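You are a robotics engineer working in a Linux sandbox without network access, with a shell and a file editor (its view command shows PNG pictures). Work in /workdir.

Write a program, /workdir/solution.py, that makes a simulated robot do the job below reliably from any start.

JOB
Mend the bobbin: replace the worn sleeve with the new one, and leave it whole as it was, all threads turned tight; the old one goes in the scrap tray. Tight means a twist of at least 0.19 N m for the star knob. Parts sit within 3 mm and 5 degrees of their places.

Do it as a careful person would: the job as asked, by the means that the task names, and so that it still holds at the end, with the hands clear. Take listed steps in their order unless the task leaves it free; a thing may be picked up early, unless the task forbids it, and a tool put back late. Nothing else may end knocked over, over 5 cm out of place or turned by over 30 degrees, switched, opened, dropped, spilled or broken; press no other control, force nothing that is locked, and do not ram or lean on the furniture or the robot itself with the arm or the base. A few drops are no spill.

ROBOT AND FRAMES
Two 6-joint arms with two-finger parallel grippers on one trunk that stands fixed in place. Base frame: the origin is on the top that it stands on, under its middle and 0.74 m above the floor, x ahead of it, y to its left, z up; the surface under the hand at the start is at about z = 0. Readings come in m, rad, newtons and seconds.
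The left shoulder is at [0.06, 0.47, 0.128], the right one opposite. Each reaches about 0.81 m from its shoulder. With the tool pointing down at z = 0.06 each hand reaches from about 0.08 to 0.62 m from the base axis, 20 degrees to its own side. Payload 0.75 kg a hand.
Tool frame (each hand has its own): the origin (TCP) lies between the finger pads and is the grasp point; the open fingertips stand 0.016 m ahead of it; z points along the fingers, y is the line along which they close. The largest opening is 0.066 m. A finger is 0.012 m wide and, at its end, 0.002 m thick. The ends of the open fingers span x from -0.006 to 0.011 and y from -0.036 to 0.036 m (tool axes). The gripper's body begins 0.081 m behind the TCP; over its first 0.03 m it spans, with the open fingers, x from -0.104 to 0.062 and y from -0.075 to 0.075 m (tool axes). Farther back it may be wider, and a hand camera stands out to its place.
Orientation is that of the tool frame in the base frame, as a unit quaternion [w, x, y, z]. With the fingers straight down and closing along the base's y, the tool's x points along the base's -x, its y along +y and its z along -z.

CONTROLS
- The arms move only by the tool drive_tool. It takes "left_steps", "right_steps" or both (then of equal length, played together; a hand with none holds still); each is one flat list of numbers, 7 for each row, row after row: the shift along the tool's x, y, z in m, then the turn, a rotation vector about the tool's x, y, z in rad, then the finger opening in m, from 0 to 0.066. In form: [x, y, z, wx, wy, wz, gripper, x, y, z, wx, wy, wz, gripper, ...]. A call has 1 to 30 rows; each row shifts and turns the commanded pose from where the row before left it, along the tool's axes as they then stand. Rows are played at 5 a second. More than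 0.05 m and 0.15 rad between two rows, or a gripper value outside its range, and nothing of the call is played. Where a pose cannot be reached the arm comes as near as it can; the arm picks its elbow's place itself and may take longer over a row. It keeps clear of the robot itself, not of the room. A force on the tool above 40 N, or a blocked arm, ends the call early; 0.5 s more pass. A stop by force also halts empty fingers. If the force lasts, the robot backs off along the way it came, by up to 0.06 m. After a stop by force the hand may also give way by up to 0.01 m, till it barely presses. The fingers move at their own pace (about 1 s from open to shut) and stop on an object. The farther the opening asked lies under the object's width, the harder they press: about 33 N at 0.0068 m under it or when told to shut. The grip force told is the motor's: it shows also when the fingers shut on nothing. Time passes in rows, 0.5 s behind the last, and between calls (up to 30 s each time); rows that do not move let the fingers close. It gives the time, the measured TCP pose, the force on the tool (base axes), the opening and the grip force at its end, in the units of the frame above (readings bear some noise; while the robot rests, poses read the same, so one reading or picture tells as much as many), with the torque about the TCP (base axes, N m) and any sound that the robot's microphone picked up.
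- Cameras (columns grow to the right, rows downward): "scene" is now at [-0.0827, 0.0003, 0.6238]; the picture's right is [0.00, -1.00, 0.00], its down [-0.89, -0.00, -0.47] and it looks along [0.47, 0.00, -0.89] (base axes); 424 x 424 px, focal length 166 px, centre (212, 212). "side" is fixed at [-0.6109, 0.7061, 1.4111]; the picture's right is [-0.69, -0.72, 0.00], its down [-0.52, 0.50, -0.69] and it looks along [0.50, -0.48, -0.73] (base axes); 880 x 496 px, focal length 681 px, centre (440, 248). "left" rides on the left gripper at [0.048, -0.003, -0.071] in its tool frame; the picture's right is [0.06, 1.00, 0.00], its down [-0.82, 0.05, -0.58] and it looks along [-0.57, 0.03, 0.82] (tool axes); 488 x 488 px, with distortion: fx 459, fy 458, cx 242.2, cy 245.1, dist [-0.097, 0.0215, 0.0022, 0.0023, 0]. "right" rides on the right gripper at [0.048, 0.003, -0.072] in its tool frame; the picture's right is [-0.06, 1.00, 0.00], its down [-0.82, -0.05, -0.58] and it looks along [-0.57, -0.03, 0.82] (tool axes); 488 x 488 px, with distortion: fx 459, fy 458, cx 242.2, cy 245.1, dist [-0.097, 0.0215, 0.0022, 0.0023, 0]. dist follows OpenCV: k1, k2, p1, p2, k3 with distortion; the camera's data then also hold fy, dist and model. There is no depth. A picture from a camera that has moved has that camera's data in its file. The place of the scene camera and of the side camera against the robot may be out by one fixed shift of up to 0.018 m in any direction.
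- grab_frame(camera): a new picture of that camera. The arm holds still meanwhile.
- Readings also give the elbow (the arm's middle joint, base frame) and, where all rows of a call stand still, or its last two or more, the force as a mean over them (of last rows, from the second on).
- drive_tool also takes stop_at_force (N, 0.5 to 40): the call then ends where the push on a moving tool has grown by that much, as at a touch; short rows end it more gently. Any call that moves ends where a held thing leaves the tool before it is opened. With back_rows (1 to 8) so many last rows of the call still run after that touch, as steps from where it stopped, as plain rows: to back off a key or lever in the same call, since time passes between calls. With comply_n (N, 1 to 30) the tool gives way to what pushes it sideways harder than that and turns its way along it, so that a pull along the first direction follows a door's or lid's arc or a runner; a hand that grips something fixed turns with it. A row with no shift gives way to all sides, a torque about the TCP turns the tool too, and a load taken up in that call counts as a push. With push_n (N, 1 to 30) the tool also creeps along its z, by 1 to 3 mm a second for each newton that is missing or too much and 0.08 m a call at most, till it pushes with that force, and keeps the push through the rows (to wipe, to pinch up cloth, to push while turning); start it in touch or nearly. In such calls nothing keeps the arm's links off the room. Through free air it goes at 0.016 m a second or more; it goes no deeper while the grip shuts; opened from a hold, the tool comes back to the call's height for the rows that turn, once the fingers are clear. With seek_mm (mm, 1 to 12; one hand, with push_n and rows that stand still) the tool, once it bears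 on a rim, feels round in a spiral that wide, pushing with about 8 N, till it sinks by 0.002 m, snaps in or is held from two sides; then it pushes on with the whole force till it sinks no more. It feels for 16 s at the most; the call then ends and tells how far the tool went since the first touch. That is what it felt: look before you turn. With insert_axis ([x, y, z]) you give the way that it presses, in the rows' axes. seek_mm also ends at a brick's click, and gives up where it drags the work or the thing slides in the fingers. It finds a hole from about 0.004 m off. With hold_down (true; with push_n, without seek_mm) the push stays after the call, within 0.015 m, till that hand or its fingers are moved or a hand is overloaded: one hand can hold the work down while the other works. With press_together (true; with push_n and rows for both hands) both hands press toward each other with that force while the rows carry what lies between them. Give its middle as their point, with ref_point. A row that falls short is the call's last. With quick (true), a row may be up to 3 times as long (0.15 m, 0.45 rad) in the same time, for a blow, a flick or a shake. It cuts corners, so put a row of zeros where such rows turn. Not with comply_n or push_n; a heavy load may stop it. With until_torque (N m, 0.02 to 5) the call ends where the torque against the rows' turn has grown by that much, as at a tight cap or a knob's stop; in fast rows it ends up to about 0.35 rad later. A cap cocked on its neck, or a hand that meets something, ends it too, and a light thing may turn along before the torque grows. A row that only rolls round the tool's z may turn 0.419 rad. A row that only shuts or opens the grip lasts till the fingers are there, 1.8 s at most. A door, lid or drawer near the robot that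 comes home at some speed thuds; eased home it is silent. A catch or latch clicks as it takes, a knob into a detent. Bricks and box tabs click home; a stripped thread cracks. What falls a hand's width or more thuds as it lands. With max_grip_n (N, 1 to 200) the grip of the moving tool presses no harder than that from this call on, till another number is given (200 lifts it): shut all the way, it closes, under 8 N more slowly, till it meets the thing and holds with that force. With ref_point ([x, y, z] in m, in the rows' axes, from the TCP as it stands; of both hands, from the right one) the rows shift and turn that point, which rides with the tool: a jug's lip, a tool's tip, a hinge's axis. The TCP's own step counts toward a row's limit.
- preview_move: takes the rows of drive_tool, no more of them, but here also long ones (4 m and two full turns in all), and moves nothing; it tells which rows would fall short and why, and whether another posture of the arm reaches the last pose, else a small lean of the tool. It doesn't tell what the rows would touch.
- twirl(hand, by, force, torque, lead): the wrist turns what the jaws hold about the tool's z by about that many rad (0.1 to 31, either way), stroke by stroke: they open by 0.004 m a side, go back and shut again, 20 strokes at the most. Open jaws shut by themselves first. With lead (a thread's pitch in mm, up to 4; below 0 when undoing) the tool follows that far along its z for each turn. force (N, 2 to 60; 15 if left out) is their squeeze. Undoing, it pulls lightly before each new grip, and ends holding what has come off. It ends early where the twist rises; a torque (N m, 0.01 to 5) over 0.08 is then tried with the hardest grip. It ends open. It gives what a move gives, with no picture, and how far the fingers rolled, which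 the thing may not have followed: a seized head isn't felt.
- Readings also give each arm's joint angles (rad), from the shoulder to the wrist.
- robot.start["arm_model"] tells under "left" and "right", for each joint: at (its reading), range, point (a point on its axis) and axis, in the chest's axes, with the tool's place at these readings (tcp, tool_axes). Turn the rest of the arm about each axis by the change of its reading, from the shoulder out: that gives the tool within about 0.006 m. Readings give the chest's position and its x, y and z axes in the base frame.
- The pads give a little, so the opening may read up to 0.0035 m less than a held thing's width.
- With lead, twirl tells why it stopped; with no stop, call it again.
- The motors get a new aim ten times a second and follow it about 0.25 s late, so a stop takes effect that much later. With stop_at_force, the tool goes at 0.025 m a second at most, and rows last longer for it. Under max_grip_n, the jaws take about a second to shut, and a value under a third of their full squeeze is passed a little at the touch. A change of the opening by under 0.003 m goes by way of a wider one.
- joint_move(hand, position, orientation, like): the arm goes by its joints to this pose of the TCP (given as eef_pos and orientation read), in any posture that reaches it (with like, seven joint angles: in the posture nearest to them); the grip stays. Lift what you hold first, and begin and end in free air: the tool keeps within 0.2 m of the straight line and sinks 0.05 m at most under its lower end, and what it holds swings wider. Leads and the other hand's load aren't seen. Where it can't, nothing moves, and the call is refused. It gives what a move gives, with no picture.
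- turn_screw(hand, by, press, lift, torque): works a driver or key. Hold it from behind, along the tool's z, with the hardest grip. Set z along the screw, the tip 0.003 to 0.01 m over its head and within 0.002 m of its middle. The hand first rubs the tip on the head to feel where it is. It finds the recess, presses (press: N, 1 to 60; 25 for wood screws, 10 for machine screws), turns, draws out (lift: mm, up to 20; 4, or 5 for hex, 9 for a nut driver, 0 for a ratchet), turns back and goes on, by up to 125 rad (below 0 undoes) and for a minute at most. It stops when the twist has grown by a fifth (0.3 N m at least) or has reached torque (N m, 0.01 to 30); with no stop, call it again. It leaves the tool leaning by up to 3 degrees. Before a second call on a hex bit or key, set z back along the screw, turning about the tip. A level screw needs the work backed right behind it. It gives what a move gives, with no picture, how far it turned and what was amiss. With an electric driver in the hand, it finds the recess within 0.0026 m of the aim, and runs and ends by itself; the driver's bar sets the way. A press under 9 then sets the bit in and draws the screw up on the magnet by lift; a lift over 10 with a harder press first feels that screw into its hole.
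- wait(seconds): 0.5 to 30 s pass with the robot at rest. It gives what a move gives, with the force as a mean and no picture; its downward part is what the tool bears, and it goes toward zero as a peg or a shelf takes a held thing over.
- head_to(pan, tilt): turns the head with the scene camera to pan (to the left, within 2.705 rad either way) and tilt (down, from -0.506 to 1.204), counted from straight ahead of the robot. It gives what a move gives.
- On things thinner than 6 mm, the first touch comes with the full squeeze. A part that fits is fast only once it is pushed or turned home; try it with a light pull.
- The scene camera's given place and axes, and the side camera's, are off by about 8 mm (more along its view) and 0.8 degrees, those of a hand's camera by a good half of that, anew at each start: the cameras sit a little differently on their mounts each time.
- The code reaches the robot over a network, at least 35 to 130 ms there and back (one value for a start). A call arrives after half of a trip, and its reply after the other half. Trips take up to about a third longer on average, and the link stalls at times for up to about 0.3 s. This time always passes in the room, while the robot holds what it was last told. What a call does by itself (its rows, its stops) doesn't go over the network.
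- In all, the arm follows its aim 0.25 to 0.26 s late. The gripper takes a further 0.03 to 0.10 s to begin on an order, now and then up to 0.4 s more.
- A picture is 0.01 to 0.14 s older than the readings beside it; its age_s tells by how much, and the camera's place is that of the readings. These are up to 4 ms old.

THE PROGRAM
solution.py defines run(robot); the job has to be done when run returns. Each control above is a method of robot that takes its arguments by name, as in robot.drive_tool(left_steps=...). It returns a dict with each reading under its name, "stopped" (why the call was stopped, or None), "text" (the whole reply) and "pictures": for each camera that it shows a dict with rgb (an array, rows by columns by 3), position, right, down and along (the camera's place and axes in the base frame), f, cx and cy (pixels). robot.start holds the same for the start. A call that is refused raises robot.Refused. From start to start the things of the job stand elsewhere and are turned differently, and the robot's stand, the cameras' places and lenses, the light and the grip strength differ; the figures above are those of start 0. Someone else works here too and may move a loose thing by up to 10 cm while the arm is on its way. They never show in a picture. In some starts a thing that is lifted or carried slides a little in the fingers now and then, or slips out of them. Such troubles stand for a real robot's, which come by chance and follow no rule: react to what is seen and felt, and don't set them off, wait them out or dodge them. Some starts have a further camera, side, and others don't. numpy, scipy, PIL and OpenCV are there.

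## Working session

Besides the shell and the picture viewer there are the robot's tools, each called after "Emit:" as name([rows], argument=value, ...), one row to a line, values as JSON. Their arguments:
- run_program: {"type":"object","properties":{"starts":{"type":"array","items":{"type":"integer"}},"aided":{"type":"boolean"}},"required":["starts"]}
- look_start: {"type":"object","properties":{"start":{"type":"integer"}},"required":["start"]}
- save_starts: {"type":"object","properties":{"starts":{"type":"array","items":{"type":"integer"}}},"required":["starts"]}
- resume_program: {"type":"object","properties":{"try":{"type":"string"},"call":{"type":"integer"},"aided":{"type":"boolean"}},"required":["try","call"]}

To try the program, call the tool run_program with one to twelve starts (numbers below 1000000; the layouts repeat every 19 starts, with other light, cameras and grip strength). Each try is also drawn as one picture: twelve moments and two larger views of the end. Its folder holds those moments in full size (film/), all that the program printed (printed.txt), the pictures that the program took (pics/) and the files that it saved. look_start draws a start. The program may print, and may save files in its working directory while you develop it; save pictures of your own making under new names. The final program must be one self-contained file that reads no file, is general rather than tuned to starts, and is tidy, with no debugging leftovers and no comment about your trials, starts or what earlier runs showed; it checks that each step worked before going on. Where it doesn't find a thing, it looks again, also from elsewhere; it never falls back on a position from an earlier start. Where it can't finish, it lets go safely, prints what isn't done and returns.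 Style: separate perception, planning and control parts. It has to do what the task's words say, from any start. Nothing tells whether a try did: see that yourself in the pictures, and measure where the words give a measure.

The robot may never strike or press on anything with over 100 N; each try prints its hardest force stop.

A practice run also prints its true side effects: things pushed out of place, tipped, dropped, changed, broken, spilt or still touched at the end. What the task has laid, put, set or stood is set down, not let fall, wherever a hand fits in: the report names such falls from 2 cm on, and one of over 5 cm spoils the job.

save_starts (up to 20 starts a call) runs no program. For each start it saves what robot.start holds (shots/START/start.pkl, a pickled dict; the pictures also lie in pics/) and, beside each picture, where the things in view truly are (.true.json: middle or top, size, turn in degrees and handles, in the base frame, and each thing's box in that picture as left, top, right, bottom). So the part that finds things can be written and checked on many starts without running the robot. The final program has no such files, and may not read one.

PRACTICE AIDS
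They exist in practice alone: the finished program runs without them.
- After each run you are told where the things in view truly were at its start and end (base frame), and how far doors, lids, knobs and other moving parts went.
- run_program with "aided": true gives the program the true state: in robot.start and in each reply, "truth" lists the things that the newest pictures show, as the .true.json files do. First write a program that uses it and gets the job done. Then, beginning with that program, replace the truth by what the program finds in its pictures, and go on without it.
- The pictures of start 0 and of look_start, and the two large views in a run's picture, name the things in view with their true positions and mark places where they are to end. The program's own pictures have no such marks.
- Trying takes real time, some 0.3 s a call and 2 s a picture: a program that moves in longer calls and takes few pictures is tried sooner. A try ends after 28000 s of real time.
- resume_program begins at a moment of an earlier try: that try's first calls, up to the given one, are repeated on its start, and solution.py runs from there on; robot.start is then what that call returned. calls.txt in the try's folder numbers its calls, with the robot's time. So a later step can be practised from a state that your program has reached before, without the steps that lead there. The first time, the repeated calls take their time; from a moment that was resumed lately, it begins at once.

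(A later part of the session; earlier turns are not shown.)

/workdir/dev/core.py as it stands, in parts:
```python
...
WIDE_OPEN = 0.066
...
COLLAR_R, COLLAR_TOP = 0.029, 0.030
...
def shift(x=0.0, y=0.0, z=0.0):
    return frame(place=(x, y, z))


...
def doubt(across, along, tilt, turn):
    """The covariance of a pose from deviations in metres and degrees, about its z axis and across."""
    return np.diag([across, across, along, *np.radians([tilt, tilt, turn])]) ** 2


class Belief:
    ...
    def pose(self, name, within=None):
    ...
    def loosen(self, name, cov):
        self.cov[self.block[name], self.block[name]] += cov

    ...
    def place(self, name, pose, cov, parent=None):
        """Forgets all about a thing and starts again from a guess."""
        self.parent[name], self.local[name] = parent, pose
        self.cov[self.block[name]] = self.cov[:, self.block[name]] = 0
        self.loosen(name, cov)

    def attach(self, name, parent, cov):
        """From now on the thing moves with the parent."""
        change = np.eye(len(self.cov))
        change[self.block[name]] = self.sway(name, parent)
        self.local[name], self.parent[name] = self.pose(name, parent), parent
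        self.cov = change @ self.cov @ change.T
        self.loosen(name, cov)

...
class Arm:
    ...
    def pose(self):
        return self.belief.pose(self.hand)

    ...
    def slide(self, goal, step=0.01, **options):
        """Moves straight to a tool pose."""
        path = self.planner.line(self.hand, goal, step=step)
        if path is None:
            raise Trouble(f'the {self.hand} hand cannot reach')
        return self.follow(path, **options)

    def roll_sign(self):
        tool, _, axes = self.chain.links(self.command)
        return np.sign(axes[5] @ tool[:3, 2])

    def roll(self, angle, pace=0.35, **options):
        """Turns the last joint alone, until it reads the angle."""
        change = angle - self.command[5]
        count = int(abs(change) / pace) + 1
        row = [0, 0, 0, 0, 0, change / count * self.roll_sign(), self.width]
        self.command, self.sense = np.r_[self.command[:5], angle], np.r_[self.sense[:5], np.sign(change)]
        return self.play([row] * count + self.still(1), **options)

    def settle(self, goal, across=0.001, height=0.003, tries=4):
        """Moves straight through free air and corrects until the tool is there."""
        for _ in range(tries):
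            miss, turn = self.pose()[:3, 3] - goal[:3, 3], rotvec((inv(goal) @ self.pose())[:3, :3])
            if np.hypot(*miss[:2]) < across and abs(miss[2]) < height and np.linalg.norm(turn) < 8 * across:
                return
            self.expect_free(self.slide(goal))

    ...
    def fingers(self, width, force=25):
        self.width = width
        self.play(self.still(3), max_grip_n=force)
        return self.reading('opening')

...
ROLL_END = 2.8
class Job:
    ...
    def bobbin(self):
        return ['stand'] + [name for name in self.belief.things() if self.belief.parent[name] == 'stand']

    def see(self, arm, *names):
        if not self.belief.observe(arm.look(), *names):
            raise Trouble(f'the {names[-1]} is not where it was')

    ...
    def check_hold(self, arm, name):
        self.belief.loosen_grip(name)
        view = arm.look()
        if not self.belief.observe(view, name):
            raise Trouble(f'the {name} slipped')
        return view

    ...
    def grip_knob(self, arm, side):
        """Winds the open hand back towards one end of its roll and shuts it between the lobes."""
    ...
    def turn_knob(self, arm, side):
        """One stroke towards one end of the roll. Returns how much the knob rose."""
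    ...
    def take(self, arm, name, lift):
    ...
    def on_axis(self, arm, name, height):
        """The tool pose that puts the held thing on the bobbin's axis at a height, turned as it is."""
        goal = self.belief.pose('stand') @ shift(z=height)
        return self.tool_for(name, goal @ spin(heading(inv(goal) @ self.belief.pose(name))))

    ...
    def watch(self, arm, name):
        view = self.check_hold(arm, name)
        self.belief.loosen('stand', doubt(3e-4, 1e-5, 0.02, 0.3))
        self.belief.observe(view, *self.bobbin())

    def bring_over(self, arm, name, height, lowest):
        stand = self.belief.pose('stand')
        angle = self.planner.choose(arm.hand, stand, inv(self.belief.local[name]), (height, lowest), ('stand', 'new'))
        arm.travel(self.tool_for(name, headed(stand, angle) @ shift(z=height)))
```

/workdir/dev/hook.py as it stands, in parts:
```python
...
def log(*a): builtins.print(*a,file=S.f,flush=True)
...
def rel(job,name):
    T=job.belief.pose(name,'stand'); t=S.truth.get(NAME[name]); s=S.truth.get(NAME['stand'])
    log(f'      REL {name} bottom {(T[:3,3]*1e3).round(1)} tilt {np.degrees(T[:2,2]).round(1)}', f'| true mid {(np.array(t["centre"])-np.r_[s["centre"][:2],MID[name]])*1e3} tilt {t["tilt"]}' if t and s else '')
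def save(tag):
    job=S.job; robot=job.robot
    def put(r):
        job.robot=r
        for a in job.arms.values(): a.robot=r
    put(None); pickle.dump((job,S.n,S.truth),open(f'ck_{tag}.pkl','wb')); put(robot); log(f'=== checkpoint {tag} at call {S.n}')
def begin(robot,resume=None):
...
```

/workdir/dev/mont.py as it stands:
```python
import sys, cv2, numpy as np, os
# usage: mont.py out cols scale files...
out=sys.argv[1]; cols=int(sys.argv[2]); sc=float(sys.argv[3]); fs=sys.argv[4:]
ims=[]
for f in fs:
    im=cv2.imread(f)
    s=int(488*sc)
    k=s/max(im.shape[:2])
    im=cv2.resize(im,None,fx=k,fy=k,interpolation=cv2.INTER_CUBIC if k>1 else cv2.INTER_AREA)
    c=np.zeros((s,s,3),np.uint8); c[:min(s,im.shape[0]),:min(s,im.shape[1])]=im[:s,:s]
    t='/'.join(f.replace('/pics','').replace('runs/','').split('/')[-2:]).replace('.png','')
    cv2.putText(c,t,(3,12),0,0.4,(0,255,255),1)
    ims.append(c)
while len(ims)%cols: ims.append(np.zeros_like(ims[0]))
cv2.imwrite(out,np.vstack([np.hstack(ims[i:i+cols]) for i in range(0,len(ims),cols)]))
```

```bash
cd /workdir/runs/012_start0; grep -v lead log.txt | cut -c1-230
```

```text
[154] t=342.3 right rows 26 sum [-107.3  208.9  166.4] roll -0.67 g 0.066  -> [0.2579, -0.277, 0.1441] j7 0.126 F [0.4, -0.2, 2.6] T [-0.09, 0.13, -0.02] op 0.0654 0.0 
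   fit right 155 new 0.65 n=144 each [0.65] |u| 1.4 [-3.7  5.3 -0.7][-0.1 -0.1 -0.1] 0.06s
      new: [ 0.2491 -0.2713  0.0439] tilt 0.02 yaw 0  | true [0.248, -0.271, 0.044] tilt 0 yaw -35.0
[156] t=344.2 right rows 6 sum [-11.9  10.2  26.3] roll -0.01 g 0.066  -> [0.2497, -0.2733, 0.1142] j7 0.14 F [-0.9, -1.5, 1.1] T [0.04, -0.1, 0.05] op 0.0654 0.1 
   fit right 157 new 0.67 n=144 each [0.67] |u| 0.9 [ 0.1  0.2 -0.4][-0.  0.  0.] 0.05s
      new: [ 0.2487 -0.2712  0.0438] tilt 0.02 yaw 0  | true [0.248, -0.271, 0.044] tilt 0 yaw -35.0
[158] t=345.8 right rows 4 sum [-8.6  0.2 12.1] roll -0.00 g 0.066  -> [0.2506, -0.2721, 0.1001] j7 0.136 F [0.7, 0.6, 3.0] T [-0.21, 0.1, 0.01] op 0.0654 0.1 
[159] t=347.6 right rows 6 sum [-15.4   1.8  26.6] roll -0.00 g 0.066  -> [0.2504, -0.2725, 0.0696] j7 0.134 F [0.1, 1.1, 3.0] T [-0.19, 0.15, 0.02] op 0.0654 0.1 
   fit right 160 new 0.71 n=124 each [0.71] |u| 0.9 [0.2 0.3 0.2][-0.  0. -0.] 0.05s
      new: [ 0.2492 -0.2709  0.0438] tilt 0.01 yaw 0  | true [0.248, -0.271, 0.044] tilt 0 yaw -35.0
[161] t=349.7 right rows 3 sum [0. 0. 0.] roll 0.00 g 0.0 {'max_grip_n': 7} -> [0.2496, -0.2728, 0.068] j7 0.133 F [3.8, 2.8, 4.5] T [-0.15, 0.13, -0.02] op 0.0531 7.8 
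   fit right 162 new 0.65 n=113 each [0.65] |u| 0.2 [-0.4 -0.1  0. ][0. 0. 0.] 0.05s
      new: [ 0.2492 -0.2708  0.0436] tilt 0.03 yaw 0 | in right: [-35.9  -0.1  58.1] ax [ 0.52   0.001 -0.854] | true [0.247, -0.271, 0.044] tilt 0 yaw -35.0
=== checkpoint newgripped at call 162
[163] t=351.9 right rows 7 sum [ 16.2  -1.6 -31.6] roll 0.00 g 0.0  -> [0.2492, -0.2731, 0.0967] j7 0.133 F [0.5, -0.3, -4.7] T [0.21, -0.15, -0.02] op 0.0531 7.5 
   fit right 164 new 0.70 n=113 each [0.7] |u| 0.1 [-0.1  0.1  0. ][0.  0.1 0. ] 0.05s
      new: [ 0.2483 -0.2714  0.0723] tilt 0.44 yaw 0 | in right: [-35.9   0.   58.1] ax [ 0.519 -0.    -0.855] | true [0.247, -0.272, 0.073] tilt 0 yaw -34.0
[165] t=358.8 right rows 30 sum [ 42.6 134.  -57.5] roll 0.76 g 0.0  -> [0.2119, -0.1571, 0.1659] j7 1.065 F [-3.8, -5.9, -1.4] T [-0.21, 0.07, 0.11] op 0.0531 7.4 
[166] t=364.0 right rows 23 sum [ 74.3 114.4 -26.9] roll 0.35 g 0.0  -> [0.2129, -0.0295, 0.2191] j7 1.614 F [-5.8, -8.9, -4.0] T [0.08, -0.18, -0.07] op 0.0531 7.3 
   fit right 167 new 0.69 n=113 each [0.69] |u| 0.1 [-0. -0. -0.][-0.1  0.   0. ] 0.05s
      new: [ 0.2169 -0.0294  0.199 ] tilt 0.33 yaw -70 | in right: [-35.9  -0.   58.2] ax [ 0.519  0.    -0.855] | true [0.215, -0.03, 0.199] tilt 1 yaw -104.0
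   fit right 167 stand 0.68 n=87 each [0.68] |u| 0.4 [-0.5 -0.7  0.1][-0.1  0.1  0. ] 0.05s
      stand: [ 0.2179 -0.0274  0.0665] tilt 0.13 yaw 0  | true [0.214, -0.029, 0.067] tilt 0 yaw -90.0
      REL new bottom [ -0.4  -1.9 154.9] tilt [-0.   0.2] | true mid [  1.  -1. 155.] tilt 1
=== checkpoint newover at call 167
[168] t=365.6 right rows 4 sum [-8.4  1.9 15.7] roll -0.00 g 0.0  -> [0.2142, -0.0271, 0.2054] j7 1.59 F [0.5, 0.3, 2.6] T [-0.22, 0.1, 0.11] op 0.0531 7.6 
[169] t=366.8 right rows 3 sum [-0.5 -1.   1.1] roll -0.00 g 0.0  -> [0.2135, -0.0279, 0.2013] j7 1.585 F [1.2, 1.5, 1.6] T [-0.16, 0.07, 0.08] op 0.0531 7.7 
[170] t=368.0 right rows 3 sum [  5.2  -1.2 -13.2] roll -0.01 g 0.0  -> [0.2132, -0.0282, 0.2067] j7 1.583 F [-1.2, -1.7, -4.6] T [0.13, -0.08, -0.05] op 0.0531 7.6 
[171] t=369.2 right rows 3 sum [-3.6 -0.   4.7] roll 0.01 g 0.0  -> [0.2142, -0.0277, 0.2025] j7 1.587 F [6.1, 9.6, 3.1] T [-0.13, 0.15, 0.15] op 0.0531 7.3 
   fit right 172 new 0.68 n=113 each [0.68] |u| 0.0 [0. 0. 0.][ 0. -0.  0.] 0.06s
      new: [ 0.2183 -0.027   0.1822] tilt 0.19 yaw -70 | in right: [-35.9   0.   58.2] ax [ 0.518  0.    -0.855] | true [0.216, -0.028, 0.182] tilt 0 yaw -105.0
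   fit right 172 stand 0.75 n=84 each [0.75] |u| 0.7 [-0.4 -0.1 -0. ][ 0.  -0.   0.1] 0.05s
      stand: [ 0.2177 -0.0275  0.0665] tilt 0.13 yaw 0  | true [0.214, -0.029, 0.067] tilt 0 yaw -90.0
      REL new bottom [  1.1   0.6 138.2] tilt [-0. -0.] | true mid [  2.   1. 138.] tilt 0
[173] t=370.8 right rows 4 sum [-3.9 -0.9 13.8] roll -0.01 g 0.0  -> [0.2116, -0.0271, 0.189] j7 1.573 F [5.8, 8.9, 1.5] T [-0.15, 0.17, 0.1] op 0.0531 7.5 
[174] t=372.0 right rows 3 sum [-3.5  0.2 -1. ] roll -0.00 g 0.0  -> [0.214, -0.0288, 0.1879] j7 1.552 F [4.5, 7.5, 0.8] T [-0.05, -0.06, 0.0] op 0.0531 7.8 
[175] t=373.2 right rows 3 sum [ 3.4  1.4 -1.4] roll 0.00 g 0.0  -> [0.2123, -0.0282, 0.1877] j7 1.567 F [-0.4, 1.0, -3.7] T [0.08, 0.07, -0.01] op 0.0531 7.3 
   fit right 176 new 0.66 n=113 each [0.66] |u| 0.0 [-0.   0.1  0. ][0. 0. 0.] 0.05s
      new: [ 0.2169 -0.0277  0.1676] tilt 0.21 yaw -70 | in right: [-35.9   0.1  58.1] ax [ 0.518 -0.001 -0.855] | true [0.214, -0.029, 0.168] tilt 1 yaw -105.0
   fit right 176 stand 0.78 n=84 each [0.78] |u| 0.2 [-0.  -0.  -0.1][ 0. -0.  0.] 0.04s
      stand: [ 0.2176 -0.0275  0.0665] tilt 0.13 yaw 0  | true [0.214, -0.029, 0.067] tilt 0 yaw -90.0
      REL new bottom [ -0.5  -0.3 123.7] tilt [-0.   0.1] | true mid [  0.   0. 124.] tilt 1
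      REL new bottom [ -0.5  -0.3 123.7] tilt [-0.   0.1] | true mid [  0.   0. 124.] tilt 1
[177] t=375.8 right rows 9 sum [-14.4   0.7  22.2] roll 0.01 g 0.0  -> [0.2132, -0.0284, 0.1743] j7 1.545 F [0.4, 1.4, 3.1] T [-0.2, 0.08, 0.11] op 0.0531 7.8 
   fit right 178 new 0.56 n=78 each [0.56] |u| 0.1 [ 0.2  0.3 -0.1][ 0.2 -0.1  0. ] 0.11s
      new: [ 0.2178 -0.0278  0.1541] tilt 0.44 yaw -70 | in right: [-36.3   0.2  58. ] ax [ 0.522 -0.002 -0.853] | true [0.215, -0.029, 0.154] tilt 0 yaw -105.0
   fit right 178 stand 0.45 n=71 each [0.45] |u| 0.5 [-0.1 -0.1  0.1][ 0. -0.  0.] 0.05s
      stand: [ 0.2175 -0.0275  0.0665] tilt 0.13 yaw 0  | true [0.214, -0.029, 0.067] tilt 0 yaw -90.0
      REL new bottom [  0.8  -0.3 110. ] tilt [-0.3  0. ] | true mid [  1.   0. 110.] tilt 0
[179] t=378.7 right rows 10 sum [-11.    0.6  20. ] roll 0.00 g 0.0  -> [0.2128, -0.029, 0.152] j7 1.508 F [0.2, 0.7, 3.7] T [-0.16, 0.1, 0.11] op 0.0531 7.2 
   fit right 180 new 0.61 n=65 each [0.61] |u| 0.3 [ 0.4  0.7 -0.1][ 0.4 -0.2  0. ] 0.10s
      new: [ 0.2183 -0.028   0.1315] tilt 0.94 yaw -71 | in right: [-37.    0.4  57.7] ax [ 0.528 -0.005 -0.849] | true [0.215, -0.029, 0.132] tilt 1 yaw -105.0
   fit right 180 stand 0.53 n=73 each [0.53] |u| 0.7 [-0.1  0.1  0.3][ 0.1 -0.1 -0.2] 0.04s
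      stand: [ 0.2171 -0.0275  0.0666] tilt 0.13 yaw 0  | true [0.214, -0.029, 0.067] tilt 0 yaw -90.0
      REL new bottom [ 1.8 -0.6 87.2] tilt [-0.8  0.1] | true mid [ 1.  0. 88.] tilt 1
[181] t=381.5 right rows 10 sum [-11.8   0.7  21.6] roll 0.00 g 0.0  -> [0.2123, -0.029, 0.1268] j7 1.459 F [-1.0, -0.3, 2.8] T [-0.15, -0.04, 0.13] op 0.0531 7.2 
   fit right 182 new 0.59 n=65 each [0.59] |u| 0.2 [0.3 0.6 0.1][ 0.5 -0.3  0. ] 0.11s
      new: [ 0.2181 -0.0277  0.1062] tilt 0.95 yaw -70 | in right: [-37.4   0.7  57.3] ax [ 0.537 -0.009 -0.844] | true [0.215, -0.029, 0.107] tilt 1 yaw -105.0
   fit right 182 stand 0.72 n=69 each [0.72] |u| 0.6 [0.2 0.2 0.3][ 0.  -0.1 -0. ] 0.05s
      stand: [ 0.2171 -0.0275  0.0666] tilt 0.14 yaw 0  | true [0.214, -0.029, 0.067] tilt 0 yaw -90.0
      REL new bottom [ 1.6 -0.1 61.8] tilt [-0.7 -0.1] | true mid [ 1.  0. 63.] tilt 1
[183] t=384.0 right rows 8 sum [-10.    0.8  17. ] roll -0.00 g 0.0  -> [0.2117, -0.0289, 0.1078] j7 1.429 F [0.2, -0.9, 4.2] T [-0.2, 0.01, 0.13] op 0.053 7.1 
   fit right 184 new 0.59 n=65 each [0.59] |u| 0.4 [0.3 0.8 0.2][ 0.7 -0.2 -0. ] 0.11s
      new: [ 0.2177 -0.0275  0.0871] tilt 1.09 yaw -71 | in right: [-38.    1.2  56.8] ax [ 0.546 -0.016 -0.837] | true [0.215, -0.029, 0.088] tilt 0 yaw -105.0
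   fit right 184 stand 0.62 n=95 each [0.62] |u| 0.6 [-0.  -0.1  0.2][ 0.  -0.1  0. ] 0.05s
      stand: [ 0.2171 -0.0274  0.0666] tilt 0.14 yaw 0  | true [0.214, -0.029, 0.067] tilt 0 yaw -90.0
      REL new bottom [ 1.5  0.1 42.8] tilt [-0.9 -0.1] | true mid [ 1.  0. 44.] tilt 0
[185] t=386.2 right rows 7 sum [-7.1  0.5 12. ] roll 0.00 g 0.0  -> [0.2112, -0.0284, 0.0936] j7 1.4 F [0.2, -0.5, 5.1] T [-0.07, -0.08, 0.07] op 0.053 7.6 
   fit right 186 new 0.57 n=66 each [0.57] |u| 0.5 [0.  0.8 0.3][ 0.8 -0.   0. ] 0.11s
      new: [ 0.2173 -0.0269  0.0731] tilt 0.96 yaw -70 | in right: [-38.2   1.8  56.2] ax [ 0.554 -0.026 -0.832] | true [0.214, -0.029, 0.074] tilt 0 yaw -106.0
   fit right 186 stand 0.57 n=98 each [0.57] |u| 0.2 [0.  0.1 0.1][ 0. -0. -0.] 0.12s
      stand: [ 0.2171 -0.0274  0.0666] tilt 0.14 yaw 0  | true [0.214, -0.029, 0.067] tilt 0 yaw -90.0
      REL new bottom [ 0.7  0.9 28.9] tilt [-0.7 -0.5] | true mid [ 0.  0. 30.] tilt 0
[187] t=388.0 right rows 3 sum [0. 0. 0.] roll 0.00 g 0.066 {'max_grip_n': 25} -> [0.2122, -0.0288, 0.0924] j7 1.398 F [0.6, 0.8, 3.7] T [-0.21, 0.06, 0.16] op 0.0659 0.1 
[188] t=390.4 right rows 9 sum [ 36.2  -1.3 -62.4] roll -0.01 g 0.066  -> [0.2144, -0.0293, 0.1493] j7 1.497 F [0.9, 1.4, -4.1] T [0.24, -0.05, -0.13] op 0.0659 0.0 
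   fit right 189 stand+new 0.74 n=267 each [0.66, 0.88] |u| 0.6 [ 0.2  0.1 -0.2][ 0.1 -0.   0.1] [ 0.1 -0.   0.1][-0.  0.  0.] 0.08s
      stand: [ 0.2169 -0.0274  0.0666] tilt 0.14 yaw 0  | true [0.214, -0.029, 0.067] tilt 0 yaw -90.0
      new: [ 0.217  -0.027   0.0733] tilt 0.87 yaw -70 | in stand: [ 0.6  0.8 29.2] ax [-0.011 -0.008  1.   ] | true [0.214, -0.029, 0.074] tilt 0 yaw -106.0
      REL new bottom [ 0.6  0.8 29.2] tilt [-0.6 -0.4] | true mid [ 0.  0. 30.] tilt 0
=== checkpoint seated at call 189
[190] t=397.6 right rows 30 sum [ -11.3 -180.8   56.4] roll -0.00 g 0.066  -> [0.1099, -0.1783, 0.1128] j7 1.906 F [2.1, 8.0, -0.1] T [-0.27, 0.11, -0.01] op 0.0659 0.1 
[191] t=400.2 right rows 10 sum [21.9 42.6  7.2] roll -0.02 g 0.066  -> [0.1116, -0.1334, 0.1071] j7 1.983 F [-1.6, -6.0, -1.4] T [0.27, 0.0, -0.02] op 0.0659 0.1 
   fit right 192 knob 0.29 n=118 each [0.29] |u| 0.7 [-0.1  0.9  0.3][ 0.1 -0.   0. ] 0.12s
      knob: [ 0.1125 -0.1336  0.0164] tilt 0.10 yaw -179  | true [0.111, -0.138, 0.016] tilt 0 yaw 74.0
      NOT SEEN
```

```bash
cd /workdir; cat > solution.py <<'E'
import sys; sys.path.insert(0,'/workdir/dev')
from hook import *
def run(robot):
    job=begin(robot,'/workdir/runs/012_start0/ck_seated.pkl'); b=job.belief; P=job.planner
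    arm=job.arms['right']
    b.place('new',shift(z=COLLAR_TOP),doubt(3e-4,2e-4,0.2,1),'stand')
    b.loosen('knob',doubt(0.004,1e-4,0.1,20))
    job.take(arm,'knob',0.05); save('knobgripped')
    arm.slide(shift(z=0.03)@arm.pose(),pace=0.01)
    job.check_hold(arm,'knob')
    job.bring_over(arm,'knob',0.155,0.119); job.watch(arm,'knob'); rel(job,'knob'); save('knobover')
    arm.roll(-arm.roll_sign()*ROLL_END)
    job.watch(arm,'knob'); rel(job,'knob')
    for h in (0.145,0.137):
        arm.settle(job.on_axis(arm,'knob',h),0.0008,0.002); job.watch(arm,'knob'); rel(job,'knob')
    arm.slide(job.on_axis(arm,'knob',0.125),free=False,pace=0.002); job.watch(arm,'knob'); rel(job,'knob'); save('knobon')
    arm.roll(arm.roll_sign()*ROLL_END); job.watch(arm,'knob'); rel(job,'knob')
    b.attach('knob','stand',doubt(5e-4,0.001,0.5,3))
    arm.fingers(WIDE_OPEN); job.see(arm,*job.bobbin()); save('started')
    for k in range(5):
        job.grip_knob(arm,-1); log('rise',job.turn_knob(arm,1))
    save('near')
E
```

```text
(no output)
```

Emit:
resume_program(try="012_start0", call=189, aided=true)

```text
start 0: the program ran to its end; ended at 503 s after 59 calls; force stops 0; side effects: none; picture: runs/013_start0/film.png
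truly, at the start (base frame, m): new sleeve middle [0.248, -0.271, 0.044], turned -35.0 degrees; star knob middle [0.215, -0.03, 0.135], turned -90.0 degrees; worn sleeve middle [0.215, -0.03, 0.074], turned -90.0 degrees; drum scrap top [0.215, 0.2, 0.004], turned -87.0 degrees; bobbin stand middle [0.215, -0.03, 0.067], turned -90.0 degrees; scrap tray middle [0.215, 0.2, 0.018], turned -87.0 degrees; leaflet middle [0.548, -0.406, 0.133], turned -87.0 degrees
truly, at the end (base frame, m): new sleeve middle [0.215, -0.03, 0.074], turned -107.0 degrees; star knob middle [0.215, -0.03, 0.137], turned -25.0 degrees; worn sleeve middle [0.215, 0.206, 0.048], turned -120.0 degrees; drum scrap top [0.215, 0.2, 0.004], turned -87.0 degrees; bobbin stand middle [0.215, -0.03, 0.067], turned -91.0 degrees; scrap tray middle [0.215, 0.2, 0.018], turned -87.0 degrees
```

```bash
cd /workdir/runs/013_start0; grep -v 'lead\|  stand:\|  new:' log.txt | cut -c1-230
```

```text
[190] t=397.6 right rows 30 sum [ -11.3 -180.8   56.4] roll -0.00 g 0.066  -> [0.1092, -0.1781, 0.1124] j7 1.904 F [2.7, 7.6, 0.6] T [-0.22, 0.15, 0.01] op 0.066 0.0 
[191] t=400.2 right rows 10 sum [21.9 42.6  7.2] roll -0.02 g 0.066  -> [0.1122, -0.1332, 0.1069] j7 1.983 F [-0.2, -6.1, -2.8] T [0.24, -0.07, 0.04] op 0.066 0.0 
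   fit right 192 knob 0.78 n=115 each [0.78] |u| 0.9 [-0.1  0.9 -0.3][ -0.    0.1 -17.1] 0.08s
      knob: [ 0.1125 -0.1343  0.0162] tilt 0.12 yaw 164  | true [0.111, -0.138, 0.016] tilt 0 yaw 74.0
[193] t=402.4 right rows 7 sum [-0.9 -3.8 36.5] roll 0.29 g 0.066  -> [0.1114, -0.1335, 0.0751] j7 2.274 F [0.0, 0.7, 2.5] T [-0.25, 0.04, 0.01] op 0.066 0.0 
   fit right 194 knob 0.71 n=109 each [0.71] |u| 0.2 [0.1 0.  0. ][0.  0.  0.1] 0.07s
      knob: [ 0.1124 -0.1345  0.0162] tilt 0.11 yaw 164  | true [0.111, -0.138, 0.016] tilt 0 yaw 74.0
[195] t=404.0 right rows 4 sum [-0.9 -0.8 16.9] roll -0.00 g 0.066  -> [0.1118, -0.1355, 0.0576] j7 2.283 F [-0.3, -0.6, 3.9] T [-0.25, 0.01, 0.04] op 0.066 0.1 
[196] t=405.6 right rows 5 sum [ 1.   0.4 29.5] roll -0.00 g 0.066  -> [0.1117, -0.1339, 0.0277] j7 2.283 F [0.2, 1.3, 3.6] T [-0.22, 0.07, -0.05] op 0.066 0.0 
   fit right 197 knob 0.54 n=107 each [0.54] |u| 1.0 [ 0.5 -0.2  0.1][-0. -0.  0.] 0.05s
      knob: [ 0.1121 -0.1345  0.0162] tilt 0.11 yaw 164  | true [0.111, -0.138, 0.016] tilt 0 yaw 74.0
[198] t=407.9 right rows 3 sum [0. 0. 0.] roll 0.00 g 0.0 {'max_grip_n': 25} -> [0.1118, -0.1345, 0.0272] j7 2.281 F [0.2, 2.1, 4.2] T [-0.21, 0.0, 0.07] op 0.0374 22.6 
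   fit right 199 knob 0.64 n=75 each [0.64] |u| 0.3 [ 0.1 -0.5  0.1][ 0.1 -0.3 -0.1] 0.06s
      knob: [ 0.1122 -0.134   0.0161] tilt 0.30 yaw 164 | in right: [ 0.9  0.  26.9] ax [-0.009  0.003 -1.   ] | true [0.111, -0.138, 0.016] tilt 0 yaw 74.0
=== checkpoint knobgripped at call 199
[200] t=410.1 right rows 7 sum [  0.9   3.6 -38.1] roll 0.00 g 0.0  -> [0.1129, -0.1366, 0.0548] j7 2.279 F [0.1, 1.0, -6.0] T [0.23, -0.08, 0.05] op 0.0374 21.6 
   fit right 201 knob 0.57 n=75 each [0.57] |u| 0.5 [-0.5  0.5 -0.4][ 0.9  0.8 -0.1] 0.12s
      knob: [ 0.1128 -0.1365  0.0435] tilt 1.50 yaw 163 | in right: [ 0.3 -0.1 27.3] ax [ 0.012  0.009 -1.   ] | true [0.111, -0.14, 0.044] tilt 1 yaw 74.0
[202] t=417.1 right rows 30 sum [  19.6  122.7 -119.3] roll 0.25 g 0.0  -> [0.2063, -0.0498, 0.1825] j7 2.332 F [-3.4, -9.1, -4.9] T [0.21, -0.03, 0.0] op 0.0374 22.3 
[203] t=418.9 right rows 6 sum [15.4 16.   0.5] roll 0.00 g 0.0  -> [0.2135, -0.0282, 0.1834] j7 2.332 F [-3.4, -10.2, -4.5] T [0.23, -0.02, -0.02] op 0.0374 21.8 
   fit right 204 knob 0.58 n=75 each [0.58] |u| 0.7 [ 0.1 -0.  -0.2][-0.7 -1.4 -0. ] 0.11s
      knob: [ 0.2153 -0.0282  0.1724] tilt 1.68 yaw 150 | in right: [ 0.3 -0.1 27.5] ax [-0.015  0.01  -1.   ] | true [0.213, -0.03, 0.172] tilt 1 yaw 61.0
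   fit right 204 stand+new 0.72 n=140 each [0.67, 0.75] |u| 0.7 [ 0.   0.2 -0.3][-0.1 -0.  -0.1] [ 0.1  0.1 -0.3][-0.1 -0.  -0.1] 0.06s
      REL knob bottom [ -1.6  -0.4 156.7] tilt [ 0.8 -1.5] | true mid [ -1.  -1. 156.] tilt 1
=== checkpoint knobover at call 204
[205] t=423.0 right rows 16 sum [0. 0. 0.] roll -5.14 g 0.0  -> [0.2142, -0.0281, 0.1834] j7 -2.798 F [-2.8, -7.1, -3.8] T [0.15, -0.01, -0.05] op 0.0374 22.0 
   fit right 206 knob 0.58 n=77 each [0.58] |u| 0.9 [ 1.1 -0.8 -1.2][-0.6 -0.5 -0. ] 0.12s
      knob: [ 0.2163 -0.0276  0.1709] tilt 2.57 yaw 84 | in right: [ 1.7 -0.  28.6] ax [-0.028  0.005 -1.   ] | true [0.213, -0.029, 0.17] tilt 4 yaw -6.0
   fit right 206 stand+new 0.70 n=136 each [0.61, 0.75] |u| 1.5 [ 0.7  0.1 -0.5][-0.1 -0.  -0. ] [ 0.4 -0.1 -0.5][-0.   0.1 -0. ] 0.06s
      REL knob bottom [ -0.6   0.5 155.3] tilt [-0.8 -2.4] | true mid [ -1.   0. 154.] tilt 4
[207] t=424.7 right rows 4 sum [ 1.3  1.1 10.5] roll 0.01 g 0.0  -> [0.216, -0.0277, 0.1733] j7 -2.798 F [-3.1, -11.2, -4.7] T [0.27, -0.03, 0.01] op 0.0374 22.3 
[208] t=425.9 right rows 3 sum [-1.6 -3.6  0.2] roll -0.00 g 0.0  -> [0.215, -0.0272, 0.1729] j7 -2.798 F [-2.8, -9.8, -3.5] T [0.18, -0.13, 0.02] op 0.0374 23.2 
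   fit right 209 knob 0.51 n=82 each [0.51] |u| 1.0 [ 0.8 -0.5 -1.8][-0.5 -1.1 -0.1] 0.13s
      knob: [ 0.217  -0.0269  0.1594] tilt 1.41 yaw 84 | in right: [ 2.5  0.1 30.4] ax [-0.049  0.007 -0.999] | true [0.214, -0.029, 0.158] tilt 5 yaw -6.0
   fit right 209 stand+new 0.73 n=123 each [0.73, 0.72] |u| 0.6 [ 0.  -0.1 -0.1][-0.  0.  0.] [-0.1 -0.1 -0.1][-0.  0.  0.] 0.06s
      REL knob bottom [  0.3   0.9 143.4] tilt [-0.8 -1.1] | true mid [  0.   0. 142.] tilt 5
[210] t=427.4 right rows 3 sum [-0.   1.5  6.4] roll 0.00 g 0.0  -> [0.2139, -0.0272, 0.1671] j7 -2.798 F [-3.3, -6.7, -3.5] T [0.11, -0.13, -0.04] op 0.0374 22.3 
[211] t=428.6 right rows 3 sum [-1.9  1.4  3.5] roll -0.00 g 0.0  -> [0.2136, -0.0287, 0.1656] j7 -2.798 F [-2.4, -5.6, -2.7] T [0.23, -0.05, 0.0] op 0.0374 22.0 
[212] t=429.8 right rows 3 sum [ 1.1  0.5 -9.5] roll -0.00 g 0.0  -> [0.2148, -0.028, 0.1656] j7 -2.801 F [2.1, 7.3, -0.2] T [-0.22, 0.02, 0.0] op 0.0374 22.5 
   fit right 213 knob 0.59 n=83 each [0.59] |u| 0.8 [ 0.1 -0.  -0.4][-1.  -1.6  0.1] 0.14s
      knob: [ 0.2164 -0.0282  0.1519] tilt 1.69 yaw 84 | in right: [ 2.6  0.  30.8] ax [-0.081  0.006 -0.997] | true [0.213, -0.03, 0.15] tilt 3 yaw -6.0
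   fit right 213 stand+new 0.72 n=122 each [0.71, 0.72] |u| 0.5 [ 0.1 -0.  -0. ][-0.  -0.   0.1] [ 0.  -0.1 -0. ][-0.  0.  0.] 0.07s
      REL knob bottom [ -0.3  -0.4 135.8] tilt [-1.  -1.3] | true mid [ -1.  -1. 134.] tilt 3
[214] t=432.9 right rows 11 sum [ 3.1 -1.5 16. ] roll -0.00 g 0.0  -> [0.2163, -0.0274, 0.159] j7 -2.805 F [-1.2, -4.7, 3.6] T [0.04, -0.05, 0.01] op 0.0374 22.6 
   fit right 215 knob 0.57 n=80 each [0.57] |u| 0.5 [-0.6  0.4 -0.1][0.6 1.  0.4] 0.11s
      knob: [ 0.2175 -0.0276  0.1453] tilt 0.53 yaw 84 | in right: [ 1.9 -0.  31. ] ax [-0.06   0.007 -0.998] | true [0.214, -0.03, 0.144] tilt 0 yaw -6.0
   fit right 215 stand+new 0.70 n=113 each [0.81, 0.65] |u| 0.8 [-0.1 -0.2 -0.1][-0.   0.  -0.2] [-0.2 -0.2 -0.1][-0.   0.  -0.1] 0.06s
      REL knob bottom [  0.4  -0.2 129.3] tilt [0.4 0.5] | true mid [  0.   0. 128.] tilt 0
=== checkpoint knobon at call 215
[216] t=437.4 right rows 18 sum [0. 0. 0.] roll 5.60 g 0.0  -> [0.2161, -0.0271, 0.1575] j7 2.787 F [0.2, -2.4, 1.0] T [-0.15, 0.39, 0.05] op 0.0377 22.5 
   fit right 217 knob 0.50 n=80 each [0.5] |u| 1.2 [-0.9  0.2 -0.4][-0.7  0.5 -0.8] 0.13s
      knob: [ 0.2168 -0.0285  0.1431] tilt 2.21 yaw 123 | in right: [ 1.   0.3 31.4] ax [-0.058 -0.008 -0.998] | true [0.214, -0.029, 0.143] tilt 0 yaw 33.0
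   fit right 217 stand+new 0.70 n=116 each [0.72, 0.69] |u| 0.6 [-0.2 -0.1  0.1][0. 0. 0.] [-0.2 -0.1  0. ][0. 0. 0.] 0.06s
      REL knob bottom [ -0.6  -0.9 127. ] tilt [2.3 0.3] | true mid [  0.   0. 127.] tilt 0
[218] t=439.2 right rows 3 sum [0. 0. 0.] roll 0.00 g 0.066 {'max_grip_n': 25} -> [0.2163, -0.0271, 0.1575] j7 2.794 F [-1.1, -4.6, -0.3] T [-0.04, 0.05, 0.03] op 0.0657 0.1 
   fit right 219 stand+knob+new 0.59 n=225 each [0.71, 0.49, 0.69] |u| 0.8 [0.2 0.  0.1][ 0. -0.  0.] [-0.1 -0.3  0. ][-0.3 -0.  -0.7] [ 0.1 -0.   0.1][ 0. -0.  0.] 0.07s
      knob: [ 0.217  -0.0284  0.143 ] tilt 1.92 yaw 122 | in stand: [ -0.4  -0.9 126.9] ax [0.035 0.002 0.999] | true [0.214, -0.029, 0.143] tilt 0 yaw 33.0
=== checkpoint started at call 219
[220] t=443.2 right rows 16 sum [0. 0. 0.] roll -5.22 g 0.066  -> [0.2162, -0.0264, 0.1571] j7 -2.423 F [-2.1, -6.7, -1.9] T [0.1, -0.13, -0.01] op 0.0657 0.1 
[221] t=444.8 right rows 5 sum [-1.8  0.6 -4.6] roll 0.00 g 0.066  -> [0.2158, -0.0267, 0.1524] j7 -2.407 F [2.8, 7.5, -1.0] T [0.01, 0.1, 0.01] op 0.0657 0.1 
[222] t=447.0 right rows 3 sum [0. 0. 0.] roll 0.00 g 0.0 {'max_grip_n': 25} -> [0.2164, -0.0273, 0.1525] j7 -2.405 F [1.8, 5.1, -0.1] T [-0.17, -0.02, -0.07] op 0.0375 22.7 
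[223] t=450.8 right rows 16 sum [0. 0. 0.] roll 5.21 g 0.0  -> [0.2153, -0.0268, 0.1518] j7 2.791 F [2.8, 9.7, 0.6] T [-0.22, 0.52, 0.04] op 0.0373 22.4 
[224] t=452.4 right rows 3 sum [0. 0. 0.] roll 0.00 g 0.066 {'max_grip_n': 25} -> [0.2153, -0.0268, 0.1522] j7 2.796 F [2.6, 4.1, -3.4] T [0.2, -0.13, 0.06] op 0.0655 0.0 
   fit right 225 stand+knob+new 0.66 n=233 each [0.83, 0.52, 0.75] |u| 0.9 [-0.2  0.4  0.2][ 0.  -0.  -0.1] [ 0.1 -0.4  0.2][-0.1  0.3  0.3] [-0.2  0.3  0.2][ 0.   0.  -0.1] 0.07s
      knob: [ 0.2168 -0.0283  0.1417] tilt 1.64 yaw -175 | in stand: [ -0.3  -0.7 125.6] ax [0.031 0.    1.   ] | true [0.214, -0.029, 0.142] tilt 0 yaw 95.0
rise -0.001302358691269545
[226] t=456.6 right rows 17 sum [0. 0. 0.] roll -5.25 g 0.066  -> [0.2155, -0.0271, 0.1533] j7 -2.447 F [2.0, 5.3, -0.7] T [0.11, -0.09, -0.02] op 0.0655 0.0 
[227] t=458.8 right rows 3 sum [0. 0. 0.] roll 0.00 g 0.0 {'max_grip_n': 25} -> [0.216, -0.0275, 0.1534] j7 -2.456 F [2.1, 5.2, 0.3] T [-0.26, -0.04, 0.01] op 0.0375 22.6 
[228] t=462.7 right rows 17 sum [0. 0. 0.] roll 5.25 g 0.0  -> [0.2159, -0.0281, 0.1525] j7 2.793 F [1.4, 1.6, -2.6] T [-0.08, 0.41, 0.05] op 0.0375 22.9 
[229] t=464.3 right rows 3 sum [0. 0. 0.] roll 0.00 g 0.066 {'max_grip_n': 25} -> [0.2162, -0.0274, 0.1533] j7 2.794 F [-0.2, 0.9, -3.0] T [0.12, -0.09, -0.01] op 0.0656 0.1 
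   fit right 230 stand+knob+new 0.65 n=233 each [0.83, 0.52, 0.75] |u| 2.3 [ 0.6 -1.   0.1][-0.   0.  -0.3] [0.6 1.2 0.1][0.1 0.1 0.2] [ 0.7 -1.1  0.1][ 0.   0.  -0.2] 0.09s
      knob: [ 0.2174 -0.0292  0.1405] tilt 1.48 yaw -116 | in stand: [ -0.3  -0.8 124.3] ax [ 0.028 -0.001  1.   ] | true [0.215, -0.03, 0.14] tilt 0 yaw 155.0
rise -0.0012498864268950804
[231] t=468.3 right rows 16 sum [0. 0. 0.] roll -5.25 g 0.066  -> [0.2159, -0.0277, 0.1544] j7 -2.443 F [-1.1, -1.6, -3.4] T [0.18, -0.07, -0.02] op 0.0656 0.0 
[232] t=470.5 right rows 3 sum [0. 0. 0.] roll 0.00 g 0.0 {'max_grip_n': 25} -> [0.2173, -0.0278, 0.1546] j7 -2.449 F [2.9, 3.8, -0.8] T [-0.27, 0.09, 0.0] op 0.0377 22.3 
[233] t=474.3 right rows 16 sum [0. 0. 0.] roll 5.25 g 0.0  -> [0.2159, -0.0278, 0.1537] j7 2.784 F [0.7, 3.8, 0.0] T [-0.32, 0.06, 0.1] op 0.0377 21.5 
[234] t=475.9 right rows 3 sum [0. 0. 0.] roll 0.00 g 0.066 {'max_grip_n': 25} -> [0.2159, -0.0277, 0.154] j7 2.791 F [1.4, 2.6, -1.7] T [-0.05, -0.08, 0.01] op 0.0654 0.0 
   fit right 235 stand+knob+new 0.69 n=229 each [0.87, 0.53, 0.81] |u| 0.7 [0.1 0.  0.1][ 0.  -0.  -0.2] [-0.   0.2 -0. ][0.2 0.  0.7] [ 0.1 -0.   0.1][ 0.  -0.  -0.2] 0.10s
      knob: [ 0.2175 -0.0292  0.1391] tilt 1.36 yaw -55 | in stand: [ -0.3  -0.7 123. ] ax [ 0.025 -0.003  1.   ] | true [0.215, -0.03, 0.139] tilt 0 yaw -144.0
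rise -0.0013730733101766646
[236] t=480.1 right rows 17 sum [0. 0. 0.] roll -5.26 g 0.066  -> [0.216, -0.0277, 0.1551] j7 -2.459 F [-0.7, -1.9, -2.9] T [0.14, -0.06, 0.0] op 0.0654 0.1 
[237] t=481.3 right rows 3 sum [-0.   1.4 10.4] roll 0.00 g 0.066  -> [0.216, -0.0274, 0.1536] j7 -2.461 F [1.2, 2.9, 3.8] T [-0.24, 0.0, 0.02] op 0.0654 0.1 
[238] t=482.5 right rows 3 sum [-0.6  0.4  3.1] roll -0.00 g 0.066  -> [0.2158, -0.0287, 0.1515] j7 -2.463 F [-0.4, -0.5, 2.0] T [0.01, -0.04, -0.02] op 0.0654 0.1 
[239] t=484.7 right rows 3 sum [0. 0. 0.] roll 0.00 g 0.0 {'max_grip_n': 25} -> [0.2161, -0.029, 0.1498] j7 -2.466 F [1.9, 4.4, 6.3] T [-0.39, -0.15, -0.01] op 0.0376 22.1 
[240] t=488.7 right rows 17 sum [0. 0. 0.] roll 5.26 g 0.0  -> [0.2162, -0.0288, 0.1487] j7 2.793 F [-1.1, -4.4, -0.1] T [0.33, 0.05, 0.04] op 0.0376 23.0 
[241] t=490.3 right rows 3 sum [0. 0. 0.] roll 0.00 g 0.066 {'max_grip_n': 25} -> [0.2165, -0.0286, 0.1484] j7 2.8 F [1.2, 3.8, 2.1] T [-0.17, 0.14, -0.04] op 0.0655 0.0 
   fit right 242 stand+knob+new 0.70 n=219 each [0.87, 0.56, 0.81] |u| 0.5 [0.  0.  0.1][ 0.   0.  -0.1] [0.1 0.1 0. ][ 0.  -0.1 -0.2] [0.1 0.  0.1][ 0.   0.  -0.1] 0.19s
      knob: [ 0.2176 -0.0291  0.1378] tilt 1.23 yaw 4 | in stand: [ -0.2  -0.7 121.7] ax [ 0.023 -0.003  1.   ] | true [0.215, -0.03, 0.138] tilt 0 yaw -86.0
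rise -0.0012979471917571594
[243] t=494.3 right rows 16 sum [0. 0. 0.] roll -5.24 g 0.066  -> [0.2162, -0.0297, 0.1479] j7 -2.442 F [-2.3, -7.3, -2.0] T [0.17, -0.12, 0.0] op 0.0655 0.1 
[244] t=495.5 right rows 3 sum [ 1.5 -2.8 -0.8] roll -0.00 g 0.066  -> [0.2168, -0.0278, 0.1484] j7 -2.442 F [-2.1, -6.0, 0.5] T [-0.15, 0.03, 0.01] op 0.0655 0.0 
[245] t=497.5 right rows 3 sum [0. 0. 0.] roll 0.00 g 0.0 {'max_grip_n': 25} -> [0.2176, -0.0277, 0.1489] j7 -2.436 F [-4.0, -11.8, -0.8] T [0.49, -0.15, 0.04] op 0.0374 22.4 
[246] t=501.3 right rows 16 sum [0. 0. 0.] roll 5.24 g 0.0  -> [0.216, -0.0269, 0.1478] j7 2.793 F [0.1, 3.2, 4.1] T [-0.22, 0.6, 0.05] op 0.0374 22.3 
[247] t=502.9 right rows 3 sum [0. 0. 0.] roll 0.00 g 0.066 {'max_grip_n': 25} -> [0.2162, -0.0269, 0.1478] j7 2.801 F [-1.8, -3.9, -0.3] T [0.1, 0.01, -0.02] op 0.0654 0.1 
   fit right 248 stand+knob+new 0.69 n=226 each [0.87, 0.55, 0.79] |u| 0.7 [-0.1  0.3  0.1][ 0.  0. -0.] [0.3 0.1 0.1][-0.  -0.1  0.2] [0.  0.3 0.1][ 0.  0. -0.] 0.15s
      knob: [ 0.2176 -0.0289  0.1366] tilt 1.16 yaw 64 | in stand: [ -0.2  -0.7 120.4] ax [ 0.022 -0.004  1.   ] | true [0.215, -0.03, 0.137] tilt 0 yaw -25.0
rise -0.001239088136823857
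=== checkpoint near at call 248
```

```bash
cd /workdir; python3 dev/mont.py pics/m.png 3 1.35 runs/013_start0/fit/{201,204,206,209,213,217}_*_knob.jpg
```

```text
(no output)
```

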